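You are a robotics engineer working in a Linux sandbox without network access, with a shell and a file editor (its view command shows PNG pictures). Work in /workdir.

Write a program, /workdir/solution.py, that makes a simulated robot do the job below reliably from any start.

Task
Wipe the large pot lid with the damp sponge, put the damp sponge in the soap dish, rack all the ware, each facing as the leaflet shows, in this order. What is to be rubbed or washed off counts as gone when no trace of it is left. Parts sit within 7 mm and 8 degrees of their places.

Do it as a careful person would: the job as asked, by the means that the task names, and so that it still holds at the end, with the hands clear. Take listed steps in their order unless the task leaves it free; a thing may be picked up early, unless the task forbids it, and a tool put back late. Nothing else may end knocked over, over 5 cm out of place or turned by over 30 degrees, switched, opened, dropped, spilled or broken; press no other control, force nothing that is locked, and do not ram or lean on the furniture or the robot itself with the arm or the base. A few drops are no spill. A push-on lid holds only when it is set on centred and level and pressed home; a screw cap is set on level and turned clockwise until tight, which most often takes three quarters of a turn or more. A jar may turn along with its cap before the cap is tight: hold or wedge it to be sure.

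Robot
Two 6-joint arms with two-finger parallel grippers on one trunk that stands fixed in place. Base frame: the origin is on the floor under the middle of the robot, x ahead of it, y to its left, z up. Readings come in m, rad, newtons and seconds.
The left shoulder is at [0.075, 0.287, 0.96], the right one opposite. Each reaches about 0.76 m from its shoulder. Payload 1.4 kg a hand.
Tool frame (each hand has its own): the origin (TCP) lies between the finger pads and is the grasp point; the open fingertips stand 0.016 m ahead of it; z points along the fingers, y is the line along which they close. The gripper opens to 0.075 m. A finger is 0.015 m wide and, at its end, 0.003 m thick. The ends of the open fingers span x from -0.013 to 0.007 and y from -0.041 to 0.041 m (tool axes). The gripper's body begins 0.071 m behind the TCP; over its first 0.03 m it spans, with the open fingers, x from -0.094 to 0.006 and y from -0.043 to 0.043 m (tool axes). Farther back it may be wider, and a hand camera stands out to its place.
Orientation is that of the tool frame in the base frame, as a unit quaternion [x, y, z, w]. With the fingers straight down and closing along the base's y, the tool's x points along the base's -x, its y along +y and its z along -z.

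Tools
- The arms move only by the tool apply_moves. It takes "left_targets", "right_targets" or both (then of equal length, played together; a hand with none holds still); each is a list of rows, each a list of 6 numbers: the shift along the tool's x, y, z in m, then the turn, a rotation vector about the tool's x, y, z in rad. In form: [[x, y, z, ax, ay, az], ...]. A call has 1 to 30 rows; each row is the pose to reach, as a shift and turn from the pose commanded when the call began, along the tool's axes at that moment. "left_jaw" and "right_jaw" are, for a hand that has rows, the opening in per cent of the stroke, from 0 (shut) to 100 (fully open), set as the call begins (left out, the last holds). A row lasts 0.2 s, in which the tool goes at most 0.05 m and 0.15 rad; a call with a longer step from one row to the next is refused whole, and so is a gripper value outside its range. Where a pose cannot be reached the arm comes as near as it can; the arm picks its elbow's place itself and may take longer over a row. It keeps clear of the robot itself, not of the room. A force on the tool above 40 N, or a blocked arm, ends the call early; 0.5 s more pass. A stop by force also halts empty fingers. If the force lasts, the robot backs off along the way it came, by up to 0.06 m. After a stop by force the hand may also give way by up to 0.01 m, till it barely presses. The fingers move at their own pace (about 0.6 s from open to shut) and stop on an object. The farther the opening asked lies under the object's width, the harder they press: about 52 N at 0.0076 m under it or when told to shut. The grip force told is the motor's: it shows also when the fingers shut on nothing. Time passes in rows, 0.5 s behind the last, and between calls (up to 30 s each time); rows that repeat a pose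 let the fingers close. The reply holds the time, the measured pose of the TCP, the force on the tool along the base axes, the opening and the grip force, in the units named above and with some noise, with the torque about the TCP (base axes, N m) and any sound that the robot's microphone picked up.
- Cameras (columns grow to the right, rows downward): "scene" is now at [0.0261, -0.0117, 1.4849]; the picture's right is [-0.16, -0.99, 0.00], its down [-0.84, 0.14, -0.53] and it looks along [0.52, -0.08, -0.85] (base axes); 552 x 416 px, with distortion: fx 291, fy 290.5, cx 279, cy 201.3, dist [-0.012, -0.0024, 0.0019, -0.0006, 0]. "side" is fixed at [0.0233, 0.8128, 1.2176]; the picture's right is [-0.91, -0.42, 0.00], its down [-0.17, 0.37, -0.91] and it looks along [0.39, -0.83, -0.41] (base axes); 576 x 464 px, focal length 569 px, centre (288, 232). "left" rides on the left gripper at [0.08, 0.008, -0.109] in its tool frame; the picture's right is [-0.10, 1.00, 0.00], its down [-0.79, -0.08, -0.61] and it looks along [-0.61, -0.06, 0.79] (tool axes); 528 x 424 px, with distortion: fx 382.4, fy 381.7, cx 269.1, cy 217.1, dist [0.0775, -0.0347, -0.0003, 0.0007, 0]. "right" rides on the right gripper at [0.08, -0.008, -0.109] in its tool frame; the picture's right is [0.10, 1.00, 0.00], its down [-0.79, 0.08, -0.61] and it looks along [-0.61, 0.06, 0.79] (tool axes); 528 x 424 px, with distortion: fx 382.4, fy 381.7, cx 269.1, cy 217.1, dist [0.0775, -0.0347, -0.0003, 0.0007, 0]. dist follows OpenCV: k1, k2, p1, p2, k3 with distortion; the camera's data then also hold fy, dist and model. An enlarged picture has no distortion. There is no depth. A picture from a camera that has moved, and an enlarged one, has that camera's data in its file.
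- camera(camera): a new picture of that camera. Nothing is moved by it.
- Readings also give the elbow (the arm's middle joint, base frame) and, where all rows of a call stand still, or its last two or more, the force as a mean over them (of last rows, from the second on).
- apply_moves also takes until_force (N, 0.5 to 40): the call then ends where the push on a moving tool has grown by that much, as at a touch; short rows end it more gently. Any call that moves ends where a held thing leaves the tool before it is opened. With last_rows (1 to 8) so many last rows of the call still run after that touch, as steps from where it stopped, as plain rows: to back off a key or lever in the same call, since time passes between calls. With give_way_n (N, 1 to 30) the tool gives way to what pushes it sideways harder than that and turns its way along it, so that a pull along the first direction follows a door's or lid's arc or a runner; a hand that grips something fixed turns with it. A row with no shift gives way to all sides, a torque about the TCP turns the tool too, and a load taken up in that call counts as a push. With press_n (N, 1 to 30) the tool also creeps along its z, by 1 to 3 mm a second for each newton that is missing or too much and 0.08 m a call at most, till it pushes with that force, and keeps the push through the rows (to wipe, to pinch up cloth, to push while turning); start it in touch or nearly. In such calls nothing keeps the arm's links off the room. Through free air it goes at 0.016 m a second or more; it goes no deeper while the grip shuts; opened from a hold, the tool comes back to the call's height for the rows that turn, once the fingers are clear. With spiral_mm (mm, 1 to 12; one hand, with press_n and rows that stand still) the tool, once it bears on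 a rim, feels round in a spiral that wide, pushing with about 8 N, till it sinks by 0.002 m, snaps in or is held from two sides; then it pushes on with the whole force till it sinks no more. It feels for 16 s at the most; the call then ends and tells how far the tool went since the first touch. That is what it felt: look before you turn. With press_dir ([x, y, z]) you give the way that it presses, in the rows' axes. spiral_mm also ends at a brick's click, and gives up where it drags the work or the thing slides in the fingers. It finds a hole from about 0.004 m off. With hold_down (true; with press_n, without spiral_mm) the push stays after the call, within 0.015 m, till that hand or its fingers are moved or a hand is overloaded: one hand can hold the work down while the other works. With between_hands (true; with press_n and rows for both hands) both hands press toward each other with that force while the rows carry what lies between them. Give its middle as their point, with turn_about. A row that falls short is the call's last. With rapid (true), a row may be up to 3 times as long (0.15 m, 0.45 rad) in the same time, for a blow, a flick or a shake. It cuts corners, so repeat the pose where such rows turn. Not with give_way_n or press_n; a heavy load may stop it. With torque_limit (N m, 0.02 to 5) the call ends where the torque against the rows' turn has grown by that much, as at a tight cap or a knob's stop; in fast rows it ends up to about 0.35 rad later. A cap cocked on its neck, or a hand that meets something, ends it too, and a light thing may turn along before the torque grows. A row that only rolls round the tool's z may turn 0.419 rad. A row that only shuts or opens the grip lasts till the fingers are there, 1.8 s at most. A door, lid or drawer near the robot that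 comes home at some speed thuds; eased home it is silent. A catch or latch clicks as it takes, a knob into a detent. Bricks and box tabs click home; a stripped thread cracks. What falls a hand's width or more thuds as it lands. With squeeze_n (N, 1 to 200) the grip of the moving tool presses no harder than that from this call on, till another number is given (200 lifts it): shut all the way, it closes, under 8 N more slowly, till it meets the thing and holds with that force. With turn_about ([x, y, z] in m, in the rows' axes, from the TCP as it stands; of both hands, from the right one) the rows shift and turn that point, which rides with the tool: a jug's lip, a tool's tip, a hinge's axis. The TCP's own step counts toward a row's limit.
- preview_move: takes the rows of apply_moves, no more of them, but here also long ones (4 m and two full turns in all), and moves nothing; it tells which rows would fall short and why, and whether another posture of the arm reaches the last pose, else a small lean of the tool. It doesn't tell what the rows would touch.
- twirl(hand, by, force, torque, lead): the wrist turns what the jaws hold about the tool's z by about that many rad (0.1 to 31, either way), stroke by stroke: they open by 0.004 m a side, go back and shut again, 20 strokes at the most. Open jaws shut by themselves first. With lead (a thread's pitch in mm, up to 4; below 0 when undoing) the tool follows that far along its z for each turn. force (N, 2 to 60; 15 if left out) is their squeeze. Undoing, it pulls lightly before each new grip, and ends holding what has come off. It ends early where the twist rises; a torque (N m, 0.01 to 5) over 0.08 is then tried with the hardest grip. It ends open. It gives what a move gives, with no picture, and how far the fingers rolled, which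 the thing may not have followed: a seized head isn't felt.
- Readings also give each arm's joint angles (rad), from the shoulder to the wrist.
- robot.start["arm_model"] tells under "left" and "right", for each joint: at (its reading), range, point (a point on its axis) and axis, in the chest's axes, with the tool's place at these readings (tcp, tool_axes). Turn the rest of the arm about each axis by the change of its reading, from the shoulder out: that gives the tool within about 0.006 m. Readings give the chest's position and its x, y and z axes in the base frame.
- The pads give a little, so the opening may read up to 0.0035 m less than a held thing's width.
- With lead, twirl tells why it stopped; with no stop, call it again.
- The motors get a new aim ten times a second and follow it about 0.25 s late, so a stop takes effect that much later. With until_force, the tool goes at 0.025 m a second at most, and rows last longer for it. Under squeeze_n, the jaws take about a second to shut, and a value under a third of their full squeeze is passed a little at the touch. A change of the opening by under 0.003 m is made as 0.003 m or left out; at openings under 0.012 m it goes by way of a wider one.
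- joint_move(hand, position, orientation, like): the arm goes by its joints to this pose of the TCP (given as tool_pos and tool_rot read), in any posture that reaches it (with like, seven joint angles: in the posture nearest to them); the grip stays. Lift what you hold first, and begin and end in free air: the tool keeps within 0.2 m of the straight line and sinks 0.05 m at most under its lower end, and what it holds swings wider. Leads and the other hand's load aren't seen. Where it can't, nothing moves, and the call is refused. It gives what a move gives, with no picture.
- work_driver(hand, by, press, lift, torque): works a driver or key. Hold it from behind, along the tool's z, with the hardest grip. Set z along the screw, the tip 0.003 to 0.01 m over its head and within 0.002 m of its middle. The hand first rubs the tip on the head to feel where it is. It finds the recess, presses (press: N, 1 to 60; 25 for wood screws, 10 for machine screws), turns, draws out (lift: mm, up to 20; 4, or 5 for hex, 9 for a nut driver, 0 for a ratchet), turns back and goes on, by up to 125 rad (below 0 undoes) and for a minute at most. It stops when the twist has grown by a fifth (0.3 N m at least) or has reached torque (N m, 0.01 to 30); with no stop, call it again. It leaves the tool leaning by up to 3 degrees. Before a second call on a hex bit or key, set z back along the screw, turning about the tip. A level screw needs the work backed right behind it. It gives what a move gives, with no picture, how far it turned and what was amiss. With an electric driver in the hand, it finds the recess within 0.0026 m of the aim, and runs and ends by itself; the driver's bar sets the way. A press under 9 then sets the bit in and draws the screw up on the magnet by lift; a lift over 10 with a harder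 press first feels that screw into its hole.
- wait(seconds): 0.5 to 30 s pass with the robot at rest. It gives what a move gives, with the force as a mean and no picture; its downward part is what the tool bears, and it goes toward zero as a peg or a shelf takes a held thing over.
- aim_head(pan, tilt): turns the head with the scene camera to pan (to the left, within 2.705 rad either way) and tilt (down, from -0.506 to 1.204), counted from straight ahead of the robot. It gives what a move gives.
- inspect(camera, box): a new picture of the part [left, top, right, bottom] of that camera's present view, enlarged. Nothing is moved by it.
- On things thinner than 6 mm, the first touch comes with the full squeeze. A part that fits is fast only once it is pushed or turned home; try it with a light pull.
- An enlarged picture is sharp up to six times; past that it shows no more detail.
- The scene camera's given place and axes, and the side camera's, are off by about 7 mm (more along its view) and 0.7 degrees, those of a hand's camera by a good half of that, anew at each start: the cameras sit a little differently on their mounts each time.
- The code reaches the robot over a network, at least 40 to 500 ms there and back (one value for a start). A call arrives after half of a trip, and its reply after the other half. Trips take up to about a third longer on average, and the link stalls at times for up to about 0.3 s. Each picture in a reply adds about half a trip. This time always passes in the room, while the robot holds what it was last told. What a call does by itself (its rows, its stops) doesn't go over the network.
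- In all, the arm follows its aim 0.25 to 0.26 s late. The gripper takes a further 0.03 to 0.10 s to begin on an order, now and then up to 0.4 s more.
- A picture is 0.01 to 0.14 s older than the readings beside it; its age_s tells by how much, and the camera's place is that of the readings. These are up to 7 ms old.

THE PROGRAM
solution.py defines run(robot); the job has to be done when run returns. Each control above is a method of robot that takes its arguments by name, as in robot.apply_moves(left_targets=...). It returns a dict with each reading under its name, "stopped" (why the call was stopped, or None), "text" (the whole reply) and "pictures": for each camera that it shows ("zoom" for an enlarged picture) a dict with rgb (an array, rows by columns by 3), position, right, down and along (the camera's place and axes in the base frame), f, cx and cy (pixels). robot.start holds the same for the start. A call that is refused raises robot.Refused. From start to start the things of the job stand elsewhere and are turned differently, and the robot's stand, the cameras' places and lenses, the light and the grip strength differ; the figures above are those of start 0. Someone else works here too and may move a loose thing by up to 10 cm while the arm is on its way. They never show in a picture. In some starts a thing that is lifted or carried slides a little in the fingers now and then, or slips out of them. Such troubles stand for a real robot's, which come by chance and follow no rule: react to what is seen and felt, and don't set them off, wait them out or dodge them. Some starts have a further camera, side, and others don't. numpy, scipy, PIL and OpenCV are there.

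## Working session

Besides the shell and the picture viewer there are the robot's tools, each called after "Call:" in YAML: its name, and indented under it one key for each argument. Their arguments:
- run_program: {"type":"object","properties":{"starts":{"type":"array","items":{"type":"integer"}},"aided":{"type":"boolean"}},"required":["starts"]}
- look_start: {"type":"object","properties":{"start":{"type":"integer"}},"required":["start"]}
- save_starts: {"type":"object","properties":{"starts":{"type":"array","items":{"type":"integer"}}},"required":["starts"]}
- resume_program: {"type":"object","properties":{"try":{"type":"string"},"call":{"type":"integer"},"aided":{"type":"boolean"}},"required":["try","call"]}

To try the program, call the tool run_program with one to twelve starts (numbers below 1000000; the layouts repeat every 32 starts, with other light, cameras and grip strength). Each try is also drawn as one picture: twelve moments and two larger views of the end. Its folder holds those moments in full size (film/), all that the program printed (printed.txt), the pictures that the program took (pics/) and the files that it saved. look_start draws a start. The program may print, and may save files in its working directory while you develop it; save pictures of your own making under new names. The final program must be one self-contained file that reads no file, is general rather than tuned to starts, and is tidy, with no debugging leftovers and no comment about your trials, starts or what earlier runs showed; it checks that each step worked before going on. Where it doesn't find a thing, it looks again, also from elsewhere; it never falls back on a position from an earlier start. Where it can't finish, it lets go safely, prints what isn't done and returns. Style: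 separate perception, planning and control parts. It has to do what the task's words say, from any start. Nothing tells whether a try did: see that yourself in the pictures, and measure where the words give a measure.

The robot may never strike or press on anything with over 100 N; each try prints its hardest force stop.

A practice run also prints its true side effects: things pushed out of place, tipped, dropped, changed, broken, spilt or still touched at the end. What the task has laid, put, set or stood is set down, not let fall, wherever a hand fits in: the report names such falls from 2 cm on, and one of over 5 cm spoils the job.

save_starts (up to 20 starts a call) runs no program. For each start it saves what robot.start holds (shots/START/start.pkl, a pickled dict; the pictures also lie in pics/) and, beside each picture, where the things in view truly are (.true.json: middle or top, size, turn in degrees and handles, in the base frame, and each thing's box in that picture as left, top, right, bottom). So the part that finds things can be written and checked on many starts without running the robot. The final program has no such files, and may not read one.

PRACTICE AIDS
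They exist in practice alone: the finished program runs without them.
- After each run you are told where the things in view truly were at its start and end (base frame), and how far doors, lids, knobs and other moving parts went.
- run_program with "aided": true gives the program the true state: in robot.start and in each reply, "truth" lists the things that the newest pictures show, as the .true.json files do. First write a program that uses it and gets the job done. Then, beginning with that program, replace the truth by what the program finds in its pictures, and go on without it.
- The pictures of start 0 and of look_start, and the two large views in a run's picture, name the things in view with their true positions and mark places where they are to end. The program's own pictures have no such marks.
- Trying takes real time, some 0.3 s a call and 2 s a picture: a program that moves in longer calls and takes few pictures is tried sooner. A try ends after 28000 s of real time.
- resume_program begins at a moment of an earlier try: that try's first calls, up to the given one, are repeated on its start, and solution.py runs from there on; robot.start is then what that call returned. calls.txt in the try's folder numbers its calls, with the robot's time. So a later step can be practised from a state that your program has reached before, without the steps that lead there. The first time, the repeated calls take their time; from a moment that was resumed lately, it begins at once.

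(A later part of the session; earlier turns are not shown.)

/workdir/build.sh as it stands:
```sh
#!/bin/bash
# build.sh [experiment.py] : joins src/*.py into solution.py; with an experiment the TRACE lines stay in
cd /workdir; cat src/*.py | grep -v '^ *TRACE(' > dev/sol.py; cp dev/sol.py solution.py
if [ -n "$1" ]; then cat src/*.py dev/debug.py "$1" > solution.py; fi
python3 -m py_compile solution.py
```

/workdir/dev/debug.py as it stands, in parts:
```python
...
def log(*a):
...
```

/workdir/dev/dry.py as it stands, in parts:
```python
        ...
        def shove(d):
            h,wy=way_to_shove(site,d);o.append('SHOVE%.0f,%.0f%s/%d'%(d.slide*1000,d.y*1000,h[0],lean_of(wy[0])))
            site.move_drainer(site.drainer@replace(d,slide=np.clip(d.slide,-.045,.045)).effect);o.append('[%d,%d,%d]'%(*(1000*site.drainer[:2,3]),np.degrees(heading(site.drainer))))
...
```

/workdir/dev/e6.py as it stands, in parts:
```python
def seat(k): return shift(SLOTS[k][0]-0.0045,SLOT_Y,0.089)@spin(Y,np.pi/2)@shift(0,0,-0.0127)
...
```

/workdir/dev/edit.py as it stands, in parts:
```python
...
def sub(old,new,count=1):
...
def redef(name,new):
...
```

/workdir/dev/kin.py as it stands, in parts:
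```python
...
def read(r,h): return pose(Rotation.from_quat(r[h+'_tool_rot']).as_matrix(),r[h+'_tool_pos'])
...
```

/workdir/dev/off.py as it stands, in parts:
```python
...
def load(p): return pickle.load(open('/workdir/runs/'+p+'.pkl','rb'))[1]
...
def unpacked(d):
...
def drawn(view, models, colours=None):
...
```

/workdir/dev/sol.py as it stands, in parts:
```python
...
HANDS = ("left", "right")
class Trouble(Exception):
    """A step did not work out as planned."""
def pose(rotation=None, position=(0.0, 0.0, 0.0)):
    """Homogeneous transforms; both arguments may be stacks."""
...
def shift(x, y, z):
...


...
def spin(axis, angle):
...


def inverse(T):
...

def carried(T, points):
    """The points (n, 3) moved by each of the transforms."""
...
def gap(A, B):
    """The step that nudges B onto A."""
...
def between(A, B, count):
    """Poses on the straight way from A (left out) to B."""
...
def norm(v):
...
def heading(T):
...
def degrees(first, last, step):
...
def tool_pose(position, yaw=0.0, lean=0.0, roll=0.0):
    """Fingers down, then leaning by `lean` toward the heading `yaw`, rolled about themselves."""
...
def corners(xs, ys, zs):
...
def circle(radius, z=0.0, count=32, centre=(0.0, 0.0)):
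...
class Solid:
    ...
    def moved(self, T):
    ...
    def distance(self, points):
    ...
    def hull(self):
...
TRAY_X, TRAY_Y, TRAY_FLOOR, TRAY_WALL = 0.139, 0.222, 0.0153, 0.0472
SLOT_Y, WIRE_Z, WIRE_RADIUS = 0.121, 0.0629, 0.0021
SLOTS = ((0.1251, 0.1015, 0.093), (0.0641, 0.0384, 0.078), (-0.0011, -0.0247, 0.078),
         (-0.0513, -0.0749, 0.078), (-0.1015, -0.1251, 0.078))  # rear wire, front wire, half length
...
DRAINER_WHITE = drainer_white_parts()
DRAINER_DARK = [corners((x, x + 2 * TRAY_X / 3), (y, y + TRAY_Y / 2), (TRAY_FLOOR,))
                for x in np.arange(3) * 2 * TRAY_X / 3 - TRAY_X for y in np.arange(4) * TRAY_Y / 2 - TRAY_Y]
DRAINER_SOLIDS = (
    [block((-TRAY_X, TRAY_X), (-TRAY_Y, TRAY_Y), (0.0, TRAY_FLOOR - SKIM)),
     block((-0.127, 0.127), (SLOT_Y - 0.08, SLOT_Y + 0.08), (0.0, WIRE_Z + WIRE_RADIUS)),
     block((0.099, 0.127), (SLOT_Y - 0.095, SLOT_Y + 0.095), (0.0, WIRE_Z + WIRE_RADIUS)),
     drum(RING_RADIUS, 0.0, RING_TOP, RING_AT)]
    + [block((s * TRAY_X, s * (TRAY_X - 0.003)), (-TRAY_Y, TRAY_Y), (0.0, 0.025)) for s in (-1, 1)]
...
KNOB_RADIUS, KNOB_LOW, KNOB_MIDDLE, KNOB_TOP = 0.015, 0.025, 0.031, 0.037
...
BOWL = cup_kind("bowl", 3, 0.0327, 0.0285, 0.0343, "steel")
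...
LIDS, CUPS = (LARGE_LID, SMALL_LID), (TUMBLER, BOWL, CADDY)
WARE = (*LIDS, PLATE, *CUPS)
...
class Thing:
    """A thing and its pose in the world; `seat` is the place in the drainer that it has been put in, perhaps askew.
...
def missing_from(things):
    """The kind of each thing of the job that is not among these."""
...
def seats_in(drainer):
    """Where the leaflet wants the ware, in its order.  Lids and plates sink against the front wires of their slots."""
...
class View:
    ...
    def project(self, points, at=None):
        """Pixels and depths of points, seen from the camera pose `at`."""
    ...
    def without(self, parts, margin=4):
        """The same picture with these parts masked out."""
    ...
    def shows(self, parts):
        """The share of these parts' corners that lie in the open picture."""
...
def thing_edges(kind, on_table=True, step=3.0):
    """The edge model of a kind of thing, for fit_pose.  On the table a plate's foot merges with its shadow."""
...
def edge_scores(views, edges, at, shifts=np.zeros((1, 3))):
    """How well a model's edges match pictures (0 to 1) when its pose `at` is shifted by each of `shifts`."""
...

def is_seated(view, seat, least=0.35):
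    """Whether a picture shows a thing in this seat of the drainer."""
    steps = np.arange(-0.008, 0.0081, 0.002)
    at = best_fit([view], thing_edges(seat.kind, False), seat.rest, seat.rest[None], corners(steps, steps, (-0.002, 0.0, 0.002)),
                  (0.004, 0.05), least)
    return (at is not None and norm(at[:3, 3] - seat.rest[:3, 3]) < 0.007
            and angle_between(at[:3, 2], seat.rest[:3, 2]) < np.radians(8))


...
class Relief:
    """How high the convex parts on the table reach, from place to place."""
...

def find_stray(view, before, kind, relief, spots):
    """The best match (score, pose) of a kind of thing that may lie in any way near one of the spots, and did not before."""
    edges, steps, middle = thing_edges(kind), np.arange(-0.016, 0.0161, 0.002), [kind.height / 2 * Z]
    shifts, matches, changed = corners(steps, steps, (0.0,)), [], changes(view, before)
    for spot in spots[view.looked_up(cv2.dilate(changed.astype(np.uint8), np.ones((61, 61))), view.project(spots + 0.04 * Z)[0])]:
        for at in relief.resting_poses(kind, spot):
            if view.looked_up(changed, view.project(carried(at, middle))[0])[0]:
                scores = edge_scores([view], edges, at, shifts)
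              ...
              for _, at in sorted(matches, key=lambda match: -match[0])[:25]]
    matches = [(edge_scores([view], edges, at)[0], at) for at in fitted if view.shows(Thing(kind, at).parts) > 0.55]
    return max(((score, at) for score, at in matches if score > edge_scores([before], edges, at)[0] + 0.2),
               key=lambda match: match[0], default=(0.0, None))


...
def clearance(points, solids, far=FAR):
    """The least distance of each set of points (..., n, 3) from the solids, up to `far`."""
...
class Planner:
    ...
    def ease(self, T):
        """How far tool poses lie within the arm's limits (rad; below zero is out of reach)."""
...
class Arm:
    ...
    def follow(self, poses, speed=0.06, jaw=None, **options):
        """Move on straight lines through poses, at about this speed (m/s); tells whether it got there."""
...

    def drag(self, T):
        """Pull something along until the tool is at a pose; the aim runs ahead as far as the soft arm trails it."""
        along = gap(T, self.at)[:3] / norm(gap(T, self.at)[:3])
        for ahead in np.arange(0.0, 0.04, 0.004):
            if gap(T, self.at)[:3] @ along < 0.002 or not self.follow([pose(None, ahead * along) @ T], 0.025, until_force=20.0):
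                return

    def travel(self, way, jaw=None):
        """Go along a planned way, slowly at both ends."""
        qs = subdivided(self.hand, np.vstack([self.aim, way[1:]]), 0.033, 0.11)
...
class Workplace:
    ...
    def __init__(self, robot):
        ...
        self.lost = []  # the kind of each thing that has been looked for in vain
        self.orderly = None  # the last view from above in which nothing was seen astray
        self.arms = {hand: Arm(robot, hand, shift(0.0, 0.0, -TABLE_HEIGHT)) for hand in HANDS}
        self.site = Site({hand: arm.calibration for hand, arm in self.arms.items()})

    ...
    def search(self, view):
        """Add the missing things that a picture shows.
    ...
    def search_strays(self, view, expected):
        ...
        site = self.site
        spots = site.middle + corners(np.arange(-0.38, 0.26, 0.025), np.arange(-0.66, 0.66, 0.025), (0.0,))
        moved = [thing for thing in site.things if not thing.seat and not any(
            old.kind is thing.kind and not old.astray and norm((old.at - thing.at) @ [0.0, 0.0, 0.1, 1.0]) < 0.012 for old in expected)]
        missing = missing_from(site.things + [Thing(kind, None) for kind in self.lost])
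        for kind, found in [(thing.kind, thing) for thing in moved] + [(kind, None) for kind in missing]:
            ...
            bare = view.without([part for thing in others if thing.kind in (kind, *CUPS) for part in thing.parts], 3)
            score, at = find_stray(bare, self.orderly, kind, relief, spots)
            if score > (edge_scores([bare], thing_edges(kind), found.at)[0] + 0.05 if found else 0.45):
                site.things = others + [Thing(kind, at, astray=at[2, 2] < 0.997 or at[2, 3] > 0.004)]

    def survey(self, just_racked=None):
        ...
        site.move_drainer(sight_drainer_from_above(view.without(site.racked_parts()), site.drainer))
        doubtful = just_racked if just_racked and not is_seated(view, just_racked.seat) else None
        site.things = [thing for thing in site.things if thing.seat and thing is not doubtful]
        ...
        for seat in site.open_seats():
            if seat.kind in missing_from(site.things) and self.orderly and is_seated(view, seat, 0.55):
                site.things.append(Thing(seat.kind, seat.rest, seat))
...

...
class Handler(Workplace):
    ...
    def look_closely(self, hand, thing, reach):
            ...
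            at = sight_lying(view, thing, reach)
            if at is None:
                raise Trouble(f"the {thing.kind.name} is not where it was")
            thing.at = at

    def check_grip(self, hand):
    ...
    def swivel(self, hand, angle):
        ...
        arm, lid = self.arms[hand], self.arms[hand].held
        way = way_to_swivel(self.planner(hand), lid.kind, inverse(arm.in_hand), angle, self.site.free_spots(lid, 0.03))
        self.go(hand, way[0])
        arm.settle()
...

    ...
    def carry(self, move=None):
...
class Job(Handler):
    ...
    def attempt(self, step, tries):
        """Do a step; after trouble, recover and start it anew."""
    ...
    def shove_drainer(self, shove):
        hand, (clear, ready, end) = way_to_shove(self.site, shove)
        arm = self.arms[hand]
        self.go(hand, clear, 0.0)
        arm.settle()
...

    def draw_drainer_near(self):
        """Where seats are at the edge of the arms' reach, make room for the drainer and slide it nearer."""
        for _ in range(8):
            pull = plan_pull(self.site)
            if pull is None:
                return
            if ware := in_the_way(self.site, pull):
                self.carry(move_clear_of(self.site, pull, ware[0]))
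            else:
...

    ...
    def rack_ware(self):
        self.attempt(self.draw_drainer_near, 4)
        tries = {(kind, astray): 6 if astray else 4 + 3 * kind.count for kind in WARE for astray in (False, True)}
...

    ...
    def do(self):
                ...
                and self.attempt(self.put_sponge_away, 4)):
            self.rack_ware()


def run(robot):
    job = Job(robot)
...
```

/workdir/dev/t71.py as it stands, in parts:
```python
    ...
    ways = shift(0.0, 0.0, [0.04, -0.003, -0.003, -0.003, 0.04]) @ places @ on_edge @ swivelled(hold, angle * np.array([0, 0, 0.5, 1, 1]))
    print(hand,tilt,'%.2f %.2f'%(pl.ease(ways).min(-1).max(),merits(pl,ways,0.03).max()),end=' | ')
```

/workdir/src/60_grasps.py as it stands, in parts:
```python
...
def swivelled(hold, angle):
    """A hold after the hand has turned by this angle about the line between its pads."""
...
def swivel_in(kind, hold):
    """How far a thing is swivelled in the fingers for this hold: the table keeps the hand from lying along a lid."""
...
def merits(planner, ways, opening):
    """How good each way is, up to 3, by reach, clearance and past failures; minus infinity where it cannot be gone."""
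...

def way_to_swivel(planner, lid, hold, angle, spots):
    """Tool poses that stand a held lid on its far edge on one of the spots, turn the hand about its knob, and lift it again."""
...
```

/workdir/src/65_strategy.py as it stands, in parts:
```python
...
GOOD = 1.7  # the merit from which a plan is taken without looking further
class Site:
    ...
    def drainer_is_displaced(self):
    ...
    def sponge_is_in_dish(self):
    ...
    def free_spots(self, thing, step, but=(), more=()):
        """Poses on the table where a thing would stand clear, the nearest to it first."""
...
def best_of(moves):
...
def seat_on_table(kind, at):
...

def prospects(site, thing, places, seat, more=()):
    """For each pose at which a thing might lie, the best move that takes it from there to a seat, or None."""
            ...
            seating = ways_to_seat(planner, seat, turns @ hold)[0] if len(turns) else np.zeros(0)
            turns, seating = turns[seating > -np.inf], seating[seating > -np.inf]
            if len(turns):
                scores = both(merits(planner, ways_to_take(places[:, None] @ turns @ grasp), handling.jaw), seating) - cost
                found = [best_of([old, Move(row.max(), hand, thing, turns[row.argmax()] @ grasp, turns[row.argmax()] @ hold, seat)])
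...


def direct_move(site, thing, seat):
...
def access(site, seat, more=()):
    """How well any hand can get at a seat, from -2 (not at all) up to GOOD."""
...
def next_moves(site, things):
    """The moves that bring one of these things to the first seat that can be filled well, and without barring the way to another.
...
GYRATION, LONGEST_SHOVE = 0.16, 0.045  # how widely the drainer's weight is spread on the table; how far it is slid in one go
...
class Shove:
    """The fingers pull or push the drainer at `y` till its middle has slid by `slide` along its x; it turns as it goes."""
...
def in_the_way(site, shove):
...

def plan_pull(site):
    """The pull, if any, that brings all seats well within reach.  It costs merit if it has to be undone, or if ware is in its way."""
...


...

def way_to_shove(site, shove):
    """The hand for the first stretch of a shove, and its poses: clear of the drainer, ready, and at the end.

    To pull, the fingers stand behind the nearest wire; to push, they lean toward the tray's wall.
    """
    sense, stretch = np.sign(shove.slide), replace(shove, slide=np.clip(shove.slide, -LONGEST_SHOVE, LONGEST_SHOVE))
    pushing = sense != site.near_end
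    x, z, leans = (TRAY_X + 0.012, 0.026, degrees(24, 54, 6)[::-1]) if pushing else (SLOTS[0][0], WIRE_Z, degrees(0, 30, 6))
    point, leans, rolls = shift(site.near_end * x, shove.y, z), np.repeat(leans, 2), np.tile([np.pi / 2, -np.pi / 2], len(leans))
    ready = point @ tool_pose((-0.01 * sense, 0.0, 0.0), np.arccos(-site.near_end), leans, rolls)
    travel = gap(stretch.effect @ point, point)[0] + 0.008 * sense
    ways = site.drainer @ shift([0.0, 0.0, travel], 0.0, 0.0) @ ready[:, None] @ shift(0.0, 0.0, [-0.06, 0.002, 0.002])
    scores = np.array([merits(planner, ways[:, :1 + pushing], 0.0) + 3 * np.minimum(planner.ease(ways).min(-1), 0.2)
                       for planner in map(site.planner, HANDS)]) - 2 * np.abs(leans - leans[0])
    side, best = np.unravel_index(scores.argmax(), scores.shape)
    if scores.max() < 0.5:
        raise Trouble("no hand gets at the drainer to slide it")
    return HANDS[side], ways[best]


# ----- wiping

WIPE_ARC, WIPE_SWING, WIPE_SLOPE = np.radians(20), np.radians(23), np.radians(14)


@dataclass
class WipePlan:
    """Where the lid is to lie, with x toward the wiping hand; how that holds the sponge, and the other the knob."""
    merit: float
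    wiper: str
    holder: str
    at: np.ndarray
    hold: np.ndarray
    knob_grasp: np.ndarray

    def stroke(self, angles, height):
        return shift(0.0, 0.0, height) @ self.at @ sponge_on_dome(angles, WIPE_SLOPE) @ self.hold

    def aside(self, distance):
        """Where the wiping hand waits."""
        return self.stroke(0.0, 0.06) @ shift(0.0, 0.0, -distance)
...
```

View /workdir/pics/m.png

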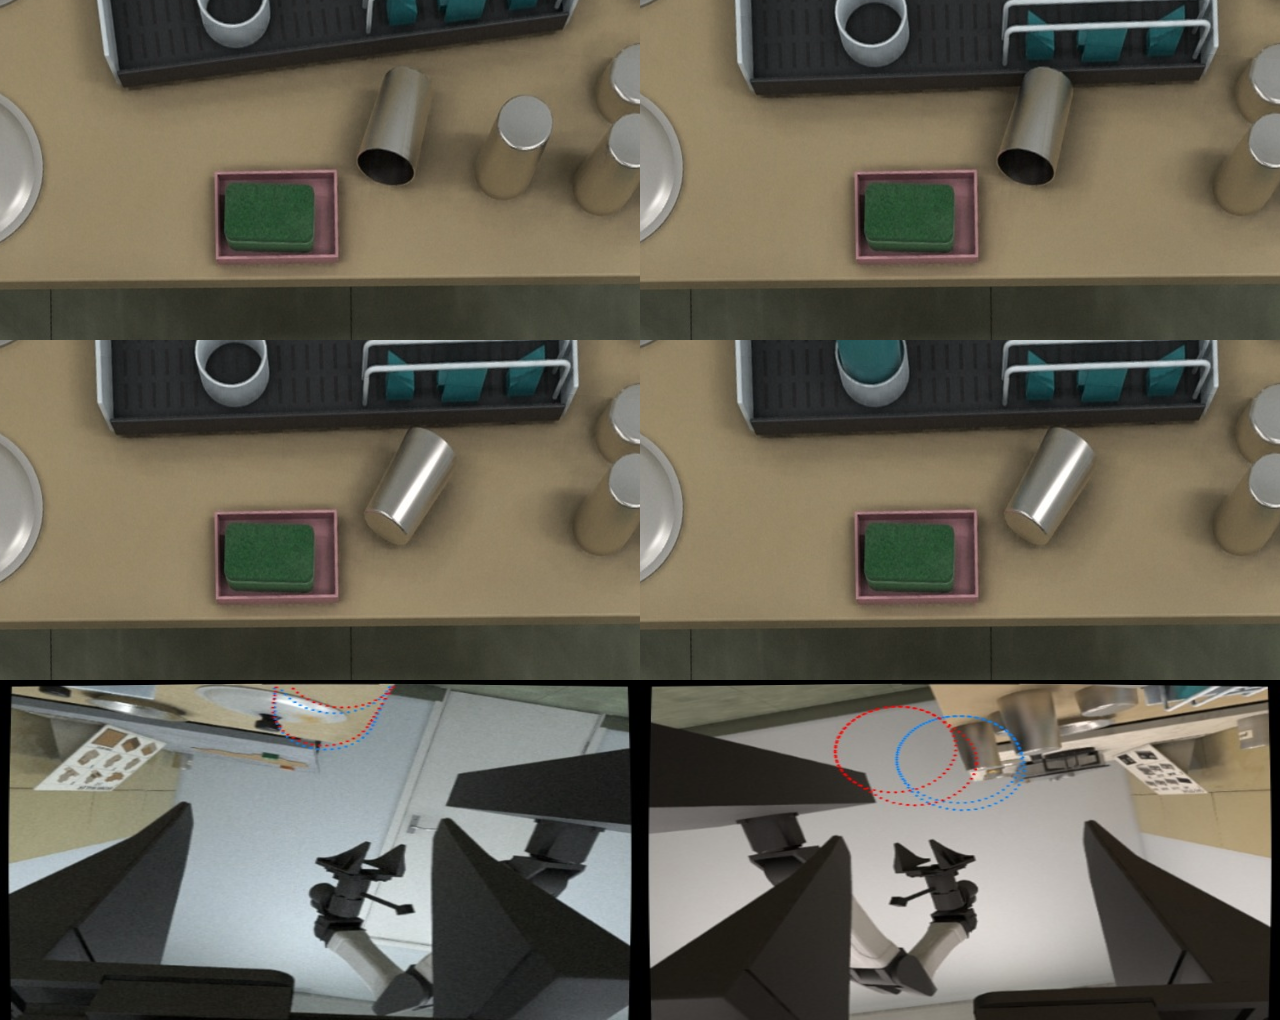

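```bash
cd /workdir && sed -n 1,98p src/20_camera.py; cat dev/drops.py; grep -l "STRAY" runs/*/log.txt | wc -l; grep -ln "find_stray\|search_strays" dev/t*.py
```

```text
# ======================================================================================
# Perception: pictures and edge fitting
# ======================================================================================

def lens_matrix(focal, centre):
    return np.array([[focal[0], 0.0, centre[0]], [0.0, focal[1], centre[1]], [0.0, 0.0, 1.0]])


class View:
    """An undistorted picture, with the pose of its camera (x right, y down, z ahead)."""

    def __init__(self, picture):
        self.focal = np.array([picture["f"], picture.get("fy", picture["f"])], float)
        self.centre = np.array([picture["cx"], picture["cy"]], float) - 0.5
        self.rgb = np.ascontiguousarray(picture["rgb"])
        self.height, self.width = self.rgb.shape[:2]
        seen = np.full((self.height, self.width), 255, np.uint8)
        if "dist" in picture:
            lens = lens_matrix(self.focal, self.centre)
            self.rgb, seen = (cv2.undistort(im, lens, np.array(picture["dist"], float)) for im in (self.rgb, seen))
        self.hidden = cv2.dilate((seen < 255).astype(np.uint8), np.ones((7, 7), np.uint8))
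        axes = Rotation.from_matrix(np.array([picture["right"], picture["down"], picture["along"]]).T)
        self.told = pose(axes.as_matrix(), picture["position"])
        self.at = self.told
        self.smooth = cv2.GaussianBlur(self.rgb.astype(np.float32), (0, 0), 0.7)

    def seen_from(self, frame):
        """The same picture with its camera's pose given in another frame."""
        view = copy(self)
        view.at = inverse(frame) @ self.at
        return view

    def project(self, points, at=None):
        """Pixels and depths of points, seen from the camera pose `at`."""
        at = self.at if at is None else at
        local = (np.asarray(points) - at[:3, 3]) @ at[:3, :3]
        return local[..., :2] / np.maximum(local[..., 2:], 1e-3) * self.focal + self.centre, local[..., 2]

    def on_level(self, pixels, z):
        """Where the rays of these pixels meet the level z."""
        flat = (np.asarray(pixels, float) - self.centre) / self.focal
        rays = np.concatenate([flat, np.ones_like(flat[..., :1])], -1) @ self.at[:3, :3].T
        return self.at[:3, 3] + rays * (z - self.at[2, 3]) / rays[..., 2:]

    def mask(self, parts, at=None):
        """The pixels that convex parts cover."""
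        out = np.zeros((self.height, self.width), np.uint8)
        for part in parts:
            pixels, depth = self.project(part, at)
            if (depth > 0.02).sum() > 2:
                hull = cv2.convexHull(np.clip(pixels[depth > 0.02], -2e4, 2e4).astype(np.float32))
                cv2.fillConvexPoly(out, np.round(hull * 16).astype(np.int32), 1, cv2.LINE_8, 4)
        return out

    def hide(self, parts, at=None, margin=4):
        self.hidden |= cv2.dilate(self.mask(parts, at), np.ones((2 * margin + 1,) * 2, np.uint8))

    def without(self, parts, margin=4):
        """The same picture with these parts masked out."""
        view = copy(self)
        view.hidden = self.hidden.copy()
        vars(view).pop("grain", None)
        view.hide(parts, margin=margin)
        return view

    def shows(self, parts):
        """The share of these parts' corners that lie in the open picture."""
        pixels = self.project(np.vstack(parts))[0]
        return (self.inside(pixels) & ~self.looked_up(self.hidden, pixels)).mean()

    def inside(self, pixels, border=6):
        return ((pixels > border) & (pixels < [self.width - 1 - border, self.height - 1 - border])).all(-1)

    @staticmethod
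    def sample(image, pixels):
        pixels = np.atleast_2d(pixels).astype(np.float32)
        grid = pixels if pixels.ndim == 3 else pixels[None]
        values = cv2.remap(image, grid[..., 0], grid[..., 1], cv2.INTER_LINEAR, borderMode=cv2.BORDER_REPLICATE)
        return values if pixels.ndim == 3 else values[0]

    @cached_property
    def grain(self):
        """The direction of the edge at each pixel, as (cos, sin) of twice its angle; short where it is faint."""
        tone = np.log(self.smooth + 15)
        dx, dy = cv2.Sobel(tone, -1, 1, 0, scale=0.125), cv2.Sobel(tone, -1, 0, 1, scale=0.125)
        xx, xy, yy = (dx * dx).sum(2), (dx * dy).sum(2), (dy * dy).sum(2)
        grain = np.dstack([xx - yy, 2 * xy]) / (xx + yy + 0.02 ** 2)[..., None]
        return cv2.GaussianBlur(grain, (0, 0), 1.0) * (self.hidden == 0)[..., None]

    def looked_up(self, mask, pixels):
        index = np.clip(np.round(pixels).astype(int), 0, [self.width - 1, self.height - 1])
        return mask[index[..., 1], index[..., 0]] > 0


def zoom_boxes(view, points, zoom):
    """Boxes, each enlarged `zoom` times, that together cover the outline of these points."""
    size = np.array([view.width, view.height])
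    span = (size / zoom).astype(int)
def run(robot):
    w = begin(robot); w.wiped = True
    rng = np.random.default_rng(int(abs(robot.start['left_tool_pos'][0]) * 1e5)); done = []
    travel = Arm.travel
    def dropping(arm, way, jaw=None):
        t = arm.held
        if t and not t.astray and done.count(t.kind) < 1 and (t.kind in CUPS or rng.random() < 0.5) and len(done) < 4:
            qs = subdivided(arm.hand, np.vstack([arm.aim, way[1:]]), 0.033, 0.11); k = max(1, int(len(qs) * rng.uniform(0.1, 0.8))); done.append(t.kind)
            arm.play(qs[:k]); arm.play(qs[k:k + 2], min(arm.opening + 0.03, STROKE), squeeze_n=200)
            log('DROP', t.kind.name, k, len(qs), (arm.at @ arm.in_hand)[:3, 3] * 1000); arm.held = None
            raise Trouble('dropped')
        travel(arm, way, jaw)
    Arm.travel = dropping
    guarded(w, w.do)
22
```

```bash
cd /workdir/dev && export OMP_NUM_THREADS=1 && python3 - <<'EOF'
from edit import *
sub('''def find_stray(view, before, kind, relief, spots):
    """The best match (score, pose) of a kind of thing that may lie in any way near one of the spots, and did not before."""
''','''def erase_edges(view, thing):
    """Wipe a known thing's edges from a picture's grain, so that they do not count for another."""
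    at = inverse(thing.at) @ view.at
    for pixel in view.project(thing_edges(thing.kind)(view, at)[1], at)[0]:
        cv2.circle(view.grain, np.round(pixel).astype(int).tolist(), 3, (0.0, 0.0), -1)


def alike(A, B):
    """Whether two poses of a thing have much the same place and axis."""
    return norm((A - B) @ [0.0, 0.0, 0.1, 1.0]) < 0.012


def find_stray(view, before, kind, relief, spots, refuted):
    """The best match (score, pose) of a kind of thing that may lie in any way near one of the spots, and did not before.

    Poses that a closer look has refuted count for less.
    """
''')
sub('''    matches = [(edge_scores([view], edges, at)[0], at) for at in fitted if view.shows(Thing(kind, at).parts) > 0.55]
''','''    matches = [(edge_scores([view], edges, at)[0] - 0.08 * sum(alike(at, old) for old in refuted), at)
               for at in fitted if view.shows(Thing(kind, at).parts) > 0.55]
''')
sub('''        moved = [thing for thing in site.things if not thing.seat and not any(
            old.kind is thing.kind and not old.astray and norm((old.at - thing.at) @ [0.0, 0.0, 0.1, 1.0]) < 0.012 for old in expected)]
''','''        moved = [thing for thing in site.things
                 if not thing.seat and not any(old.kind is thing.kind and not old.astray and alike(old.at, thing.at) for old in expected)]
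''')
sub('''            score, at = find_stray(bare, self.orderly, kind, relief, spots)
''','''            for thing in others:
                erase_edges(bare, thing)
            score, at = find_stray(bare, self.orderly, kind, relief, spots, self.refuted)
''')
sub('''        self.orderly = None  # the last view from above in which nothing was seen astray
''','''        self.orderly = None  # the last view from above in which nothing was seen astray
        self.refuted = []  # poses at which a hand's camera has not found what seemed to lie there
''')
sub('''            if at is None:
                raise Trouble(f"the {thing.kind.name} is not where it was")
''','''            if at is None:
                self.refuted.append(thing.at)
                raise Trouble(f"the {thing.kind.name} is not where it was")
''')
EOF
cd .. && ./build.sh && cd dev && cat > t72.py <<'EOF'
from off import *
import re
cases=[]
for f in sorted(glob.glob('/workdir/runs/0*/log.txt')):
    run=f.split('/')[-2];last=None;pend=[];seen=[]
    for l in open(f):
        if l.startswith('  STRAY') and 'none' not in l and 'plain' not in l: pend.append(re.match(r'  STRAY ([a-z ]+) [-\d]',l).group(1))
        elif l.startswith('survey'):
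            n=re.search(r' (d\d+) ',l).group(1);p=f'/workdir/runs/{run}/{n}_survey.pkl'
            if not os.path.exists(p) or os.path.getsize(p)<150000: continue
            if pend and last:
                if pend[-1] not in seen: cases.append((run,n,last,pend[-1]));seen.append(pend[-1])
            elif 'MISSING' not in l: last=n;seen=[]
            pend=[]
cases.append(('049_start82','d046','d005','tumbler'))
part=int(sys.argv[1]);ims=[]
print(len(cases))
for k,(run,n,last,kind) in list(enumerate(cases))[part::2]:
    d=pickle.load(open(f'/workdir/runs/{run}/{n}_survey.pkl','rb'));b=pickle.load(open(f'/workdir/runs/{run}/{last}_survey.pkl','rb'))
    v,before,kind=unpacked(d['view']),unpacked(b['view']),K[kind]
    if v.rgb.shape!=before.rgb.shape: continue
    things=[Thing(K[a],at,s or None) for a,at,s in d['things']]
    if things[-1].kind is kind and kind not in missing_from(things): things=things[:-1]
    spots=b['drainer'][:3,3]+corners(np.arange(-0.38, 0.26, 0.025), np.arange(-0.66, 0.66, 0.025), (0.0,))
    relief = Relief([carried(d['drainer'], p) for p in DRAINER_WHITE + DRAINER_DARK]+ [s.hull() for t in things for s in t.solids])
    bare=v.without([p for t in things if t.seat for p in t.parts],1).without([p for t in things if t.kind in (kind,*CUPS) for p in t.parts],3)
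    s0,a0=find_stray(bare,before,kind,relief,spots,[])
    for t in things: erase_edges(bare,t)
    s1,a1=find_stray(bare,before,kind,relief,spots,[])
    same=a0 is not None and a1 is not None and alike(a0,a1)
    print(k,run[:3]+run[9:],n,kind,'%.2f %.2f'%(s0,s1),'same' if same else 'DIFF',flush=True)
    if not same or s1<0.5:
        im=drawn(v,[(thing_edges(kind),a) for a in (a0,a1) if a is not None],[(255,128,0),(0,0,255)])
        c=a1 if a1 is not None else a0
        if c is None: continue
        u=np.clip(v.project(c[:3,3])[0].astype(int)-[250,200],0,[v.width-500,v.height-400]);im=np.ascontiguousarray(im[u[1]:u[1]+400,u[0]:u[0]+500])
        cv2.putText(im,'%d %s %.2f'%(k,kind,s1),(4,20),0,0.7,(0,255,0),2);cv2.imwrite('/workdir/runs/tmp/s%02d.jpg'%k,im)
EOF
rm -f ../runs/tmp/s*.jpg; (timeout 570 python3 t72.py 0 > a.txt 2>&1 & timeout 570 python3 t72.py 1 > b.txt 2>&1; wait); sort -n a.txt b.txt | tr '\n' '|'; cd ..; ./m.sh tmp 's*.jpg' 4 400
```

```text
0 04034 d016 tumbler 0.70 0.56 same|1 04034 d044 tumbler 0.66 0.66 same|2 04034 d073 bowl 0.64 0.64 same|3 04034 d103 cutlery cup 0.75 0.75 same|4 04036 d013 large lid 0.76 0.74 same|5 04036 d027 small lid 0.00 0.00 DIFF|6 04036 d041 tumbler 0.00 0.00 DIFF|7 04048 d034 tumbler 0.65 0.65 same|8 04048 d076 bowl 0.65 0.65 same|9 04048 d100 cutlery cup 0.84 0.84 same|10 04286 d104 cutlery cup 0.91 0.91 same|11 045122 d092 bowl 0.62 0.62 same|12 045122 d106 cutlery cup 0.86 0.86 same|13 045122 d125 cutlery cup 0.92 0.92 same|14 04598 d055 tumbler 0.46 0.46 same|15 04918 d105 plate 0.20 0.20 same|16 04982 d012 tumbler 0.77 0.72 DIFF|17 04982 d089 tumbler 0.00 0.34 DIFF|18 04982 d099 bowl 0.58 0.58 same|19 04982 d046 tumbler 0.77 0.67 DIFF|20|20|5
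```

View /workdir/pics/m.png

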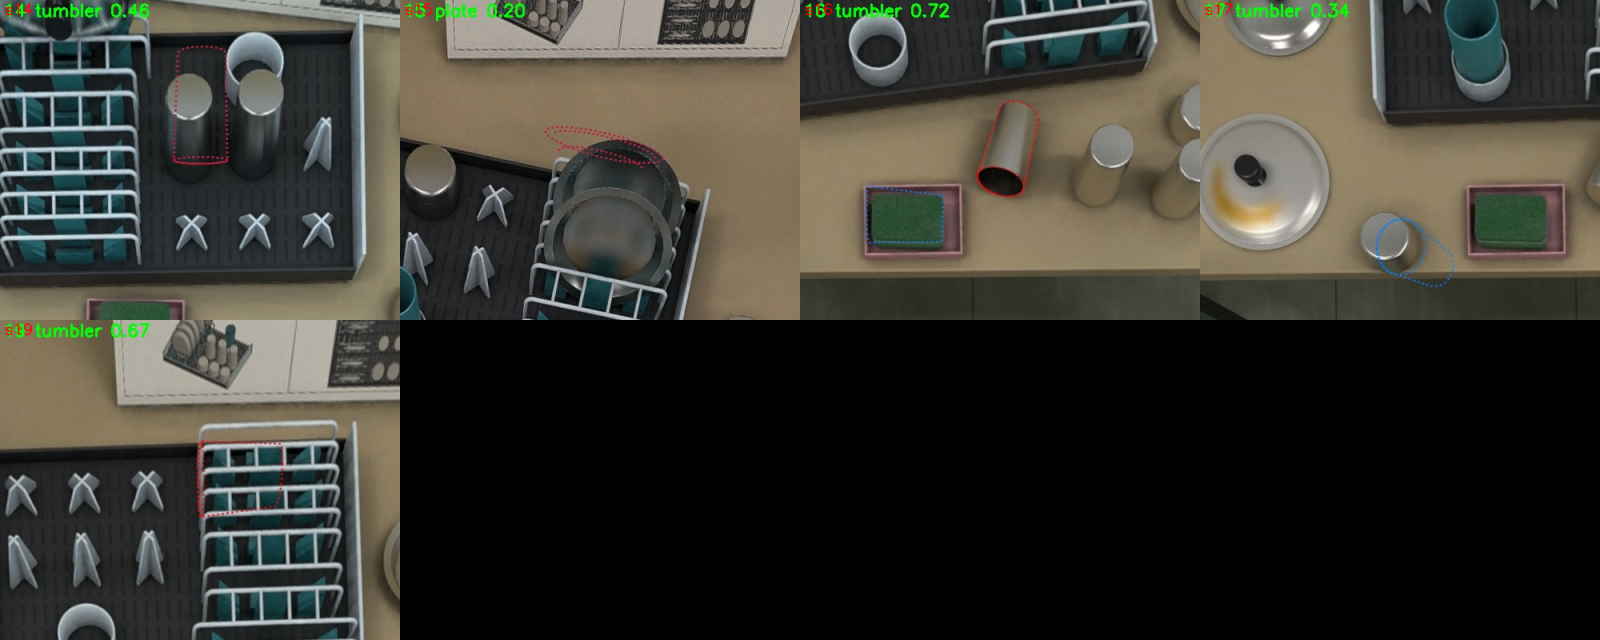

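```bash
cd /workdir/dev && export OMP_NUM_THREADS=1 && python3 - <<'EOF'
from edit import *
p='/workdir/src/60_grasps.py';s=open(p).read();s=s[:s.index('def way_to_swivel')];open(p,'w').write(s)
sub('''def prospects(site, thing, places, seat, more=()):''','''def way_to_swivel(site, planner, lid, hold, angle):
    """The merit and tool poses of the best way to stand a held lid on its far edge, turn the hand about the knob, and lift it."""
    axis, radius, spots = hold[:3, 1], lid.kind.radius, site.free_spots(Thing(BOWL, lid.at), 0.04, (lid,))
    on_edge = spin(axis, np.arctan2(radius, KNOB_MIDDLE) + angle / 4) @ pose(None, radius * np.cross(Z, axis))
    places = (spots[:, None] @ spin(Z, degrees(0, 330, 30)) @ on_edge).reshape(-1, 4, 4)
    ways = shift(0.0, 0.0, [0.04, -0.003, -0.003, -0.003, 0.04]) @ places[:, None] @ swivelled(hold, angle * np.array([0, 0, 0.5, 1, 1]))
    clear = clearance(carried(shift(0.0, 0.0, 0.01) @ places, np.vstack(lid.kind.parts)[::2]), planner.solids) > 0.012
    scores = np.where(clear, merits(planner, ways, 2 * KNOB_RADIUS), -np.inf)
    return scores.max(), ways[scores.argmax()]


def prospects(site, thing, places, seat, more=()):''')
sub('''            turns, seating = turns[seating > -np.inf], seating[seating > -np.inf]
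            if len(turns):
''','''            if (angle := swivel_in(thing.kind, hold)) and np.isfinite(seating).any():
                seating = np.minimum(seating, way_to_swivel(site, planner, thing, grasp, angle)[0])
            turns, seating = turns[seating > -np.inf], seating[seating > -np.inf]
            if len(turns):
''')
sub('''        way = way_to_swivel(self.planner(hand), lid.kind, inverse(arm.in_hand), angle, self.site.free_spots(lid, 0.03))
''','''        merit, way = way_to_swivel(self.site, self.planner(hand), lid, inverse(arm.in_hand), angle)
        if merit == -np.inf:
            raise Trouble(f"there is no room to swivel the {lid.kind.name}")
''')
redef('drag','''
    def drag(self, T):
        """Slide something along until the tool is at a pose; the aim runs ahead as far as the soft arm trails it."""
        lead = np.zeros(3)
        for goal in [*between(self.at, T, 1 + int(norm(gap(T, self.at)[:3]) / 0.006)), *[T] * 12]:
            if norm(gap(T, self.at)[:3]) < 0.003 or not self.follow([pose(None, lead) @ goal], 0.025, until_force=20.0):
                return
            lead = np.clip(lead + 0.4 * gap(goal, self.at)[:3], -0.06, 0.06)
''')
p='/workdir/src/65_strategy.py';s=open(p).read()
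a=s.index('def plan_pull');b=s.index('# ----- wiping')
s=s[:a]+'''def way_to_shove(site, shove):
    """The hand for the first stretch of a shove and its poses (clear of the drainer, ready, at the end), or None.

    To pull, the fingers stand behind the nearest wire; to push, they lean toward the tray's wall.
    """
    sense, stretch = np.sign(shove.slide), replace(shove, slide=np.clip(shove.slide, -LONGEST_SHOVE, LONGEST_SHOVE))
    pushing = sense != site.near_end
    x, z, leans = (TRAY_X + 0.012, 0.028, degrees(18, 54, 6)[::-1]) if pushing else (SLOTS[0][0], WIRE_Z - 0.002, degrees(0, 30, 6))
    leans, rolls = np.repeat(leans, 2), np.tile([np.pi / 2, -np.pi / 2], len(leans))
    ready = tool_pose((site.near_end * x - 0.01 * sense, shove.y, z), np.arccos(-site.near_end), leans, rolls)
    ways = site.drainer @ np.stack([ready @ shift(0.0, 0.0, -0.06), ready, stretch.effect @ shift(0.004 * sense, 0.0, 0.0) @ ready], 1)
    scores = np.array([merits(planner, ways[:, :1 + pushing], 0.0) + 3 * np.minimum(planner.ease(ways).min(-1), 0.2)
                       for planner in map(site.planner, HANDS)]) - 2 * np.abs(leans - leans[0])
    side, best = np.unravel_index(scores.argmax(), scores.shape)
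    return (HANDS[side], *ways[best]) if scores.max() > 0.5 else None


def plan_pull(site):
    """The pull, if any, that brings all seats well within reach.  It costs merit if it has to be undone, or if ware is in its way."""
    slides, best, chosen = np.arange(0.115 - norm(gap(site.drainer, site.home)[:3]), 0.005, -0.007)[::-1], -np.inf, None
    for pull in [None] + [Shove(y, site.near_end * slide) for slide in slides for y in (0.065, 0.11, 0.17)]:
        trial, cost = copy(site), 0.0
        if pull:
            trial.drainer = site.drainer @ pull.effect
            cost = 0.2 + 6 * abs(pull.slide) + 2 * abs(heading(pull.effect)) if way_to_shove(site, pull) else np.inf
            cost += sum(1.0 if thing.kind in WARE else np.inf for thing in in_the_way(site, pull))
        trial.things, merit = [], -cost - 3 * trial.drainer_is_displaced()
        filled = [Thing(seat.kind, seat.rest, seat) for seat in seats_in(trial.drainer)]
        for k, thing in enumerate(filled):
            if merit > best:
                merit += access(trial, thing.seat, filled[:min(k, len(SLOTS))]) - GOOD
        if merit > best:
            best, chosen = merit, pull
    return chosen


def move_clear_of(site, pull, thing):
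    """A move that takes a thing well out of the way of a pull."""
    spots = site.free_spots(thing, 0.05)
    spots = spots[DRAINER_SOLIDS[0].moved(site.drainer @ pull.effect).distance(spots[:, :3, 3]) > 0.1]
    return best_of(direct_move(site, thing, seat_on_table(thing.kind, spot)) for spot in spots[:24])


def plan_push(site):
    """The next push toward the drainer's first pose.  Loaded, it is walked back end by end, and stops short of what stands behind."""
    ends = corners((site.near_end * TRAY_X,), (-0.19, 0.19), (0.0,))
    lags = (carried(inverse(site.drainer) @ site.home, ends) - ends)[:, 0] + 0.015 * site.near_end
    y, lag = max(zip(ends[:, 1], lags), key=lambda end: -site.near_end * end[1])
    return Shove(y, lag / (1 + (y / GYRATION) ** 2))


'''+s[b:]
open(p,'w').write(s)
sub('''        hand, (clear, ready, end) = way_to_shove(self.site, shove)
        arm = self.arms[hand]
''','''        way = way_to_shove(self.site, shove)
        if way is None:
            raise Trouble("no hand gets at the drainer to slide it")
        (hand, clear, ready, end), arm = way, self.arms[way[0]]
''')
sub('''            if ware := in_the_way(self.site, pull):
''','''            if moves := next_moves(self.site, [thing for thing in self.site.things if thing.astray and thing.kind in WARE]):
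                self.carry(moves[0])
            elif ware := in_the_way(self.site, pull):
''')
sub('''        for _ in range(8):
            pull = plan_pull''','''        for _ in range(10):
            pull = plan_pull''')
sub("self.attempt(self.draw_drainer_near, 4)","self.attempt(self.draw_drainer_near, 6)")
sub('''            self.rack_ware()
''','''            self.rack_ware()
            if not self.site.sponge_is_in_dish():
                self.attempt(self.put_sponge_away, 4)
''')
sub('''def is_seated(view, seat, least=0.35):
    """Whether a picture shows a thing in this seat of the drainer."""
    steps = np.arange(-0.008, 0.0081, 0.002)
''','''def is_seated(view, seat, things, least=0.35):
    """Whether a picture shows a thing in this seat of the drainer, behind those that are racked before it."""
    view = view.without([part for thing in things if thing.seat and thing.at[0, 3] < seat.rest[0, 3] - 0.03 for part in thing.parts], 2)
    steps = np.arange(-0.008, 0.0081, 0.002)
''')
sub("is_seated(view, just_racked.seat)","is_seated(view, just_racked.seat, site.things)")
sub("is_seated(view, seat, 0.55)","is_seated(view, seat, site.things, 0.55)")
EOF
sed -i 's/h,wy=way_to_shove(site,d);/h,*wy=way_to_shove(site,d);/' dry.py
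cd .. && ./build.sh && python3 dev/lint.py; cd dev; (timeout 560 python3 dry.py all 18 6 > a.txt 2>&1 &  timeout 560 python3 dry.py all 21 16 12 1 23 > b.txt 2>&1; wait); cat a.txt b.txt | cut -c1-560
```

```text
18 W2.3@37,32/-105/30 Llid>:l3.0/35 grip2.8 rest spon>:l1.7 (1s) tumb>:r2.9 32,-43 tumb>:l2.9 32,16 SHOVE94,110r/12 [614,-16,175] SHOVE49,110r/6 [570,-8,164] (33s) plat:r1.9 Llid:r1.2/94 cutl:r2.7 bowl>:r1.1 bowl:l2.3 bowl>:r0.8 bowl:l1.3 tumb:l2.7 bowl>:r1.8 bowl:l1.0 tumb:r2.6 tumb>:r2.9 tumb:l2.3 Slid>:l2.2/35 Slid:r0.2/94 plat:r2.2 plat>:l2.1 plat:r2.2 SHOVE-64,190r/54 [615,-13,-176] SHOVE-16,190r/42 [631,-11,-169] ok 96s
6 W2.0@39,28/-105/30 spon>:l2.3 Llid>:l3.0/35 spon>:l2.2 grip1.9 rest spon>:l1.7 (2s) (4s) Llid:l3.0/39 Slid:l2.2/39 plat:l2.1 plat>:r2.1 plat:l2.2 tumb:r2.5 bowl:r2.6 plat:r2.0 bowl:r2.4 cutl:r0.6 tumb:r2.4 tumb:r2.5 bowl:r1.9 ok 17s
21 W2.1@40,19/-105/30 spon>:l2.3 Llid>:l3.0/35 spon>:l2.2 grip1.9 rest spon>:r1.6 (2s) SHOVE-38,65l/18 [659,19,3] (6s) Llid:l2.7/39 Slid>:l2.1/45 Slid:l2.3/39 plat:l2.0 plat:r2.1 plat>:r2.1 plat:l2.2 tumb:r2.5 tumb:r2.6 bowl:r2.6 cutl:r1.4 tumb:r2.2 bowl:r2.3 bowl:r2.0 ok 14s
16 W2.6@41,26/-105/30 Llid>:l3.0/35 spon>:l2.2 grip1.9 rest spon>:l1.4 (1s) SHOVE-38,65r/24 [653,-114,4] (7s) Llid:l2.3/39 tumb:r2.6 tumb:r2.6 tumb:r2.6 bowl:r2.7 bowl:r2.3 bowl:r2.0 cutl:r2.1 Slid>:l2.2/35 Slid:r1.9/35 plat:l2.2 plat:r2.1 plat:r2.2 ok 37s
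12 W2.6@39,29/-105/30 Llid>:l3.0/35 spon>:l2.0 grip1.9 rest spon>:l1.7 (1s) SHOVE-38,65l/18 [648,-7,5] (5s) Llid:l2.8/39 tumb:r2.6 tumb:r2.6 tumb:r2.6 bowl:r2.7 Slid>:l2.0/52 Slid:l2.3/39 plat:l2.1 plat:r2.1 plat:r2.1 cutl:r1.4 bowl:r2.3 bowl:r2.0 ok 26s
1 W2.0@41,27/-105/30 spon>:l2.2 Llid>:l2.6/0 spon>:l2.2 grip1.9 rest spon>:l1.7 (2s) (2s) Llid:l2.5/39 tumb:l2.5 tumb:r2.6 tumb:r2.6 bowl:r2.7 Slid>:l2.0/52 Slid:l2.3/39 plat:l1.8 plat>:r2.1 plat:l2.1 plat:r1.5 cutl:r1.4 bowl:r2.3 bowl:r2.0 ok 34s
23 W2.6@39,29/-105/30 Llid>:l3.0/35 grip2.5 rest spon>:l1.7 (1s) (2s) Llid:l2.3/39 Slid>:l2.2/35 Slid:l2.3/39 plat:l2.1 tumb:r2.6 tumb:r2.6 tumb:r2.7 bowl:r2.7 bowl:r2.3 bowl:r2.0 cutl:r1.7 plat>:r2.1 plat:l1.5 plat:r2.1 ok 65s
```

```bash
cd /workdir && ls && wc -l src/*.py && cat build.sh && cat dev/rack18.py
```

```text
__pycache__
build.sh
dev
m.sh
pics
runs
shots
solution.py
src
start0
   153 src/00_geometry.py
   252 src/10_models.py
   329 src/20_camera.py
   256 src/30_things.py
   131 src/40_kinematics.py
   141 src/50_planning.py
   165 src/60_grasps.py
   367 src/65_strategy.py
   122 src/70_control.py
   178 src/80_workplace.py
   222 src/85_steps.py
   238 src/90_job.py
  2554 total
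#!/bin/bash
# build.sh [experiment.py] : joins src/*.py into solution.py; with an experiment the TRACE lines stay in
cd /workdir; cat src/*.py | grep -v '^ *TRACE(' > dev/sol.py; cp dev/sol.py solution.py
if [ -n "$1" ]; then cat src/*.py dev/debug.py "$1" > solution.py; fi
python3 -m py_compile solution.py
def run(robot):
    VERBOSE[0] = True; w = begin(robot); w.wiped = True; guarded(w, w.do)
```

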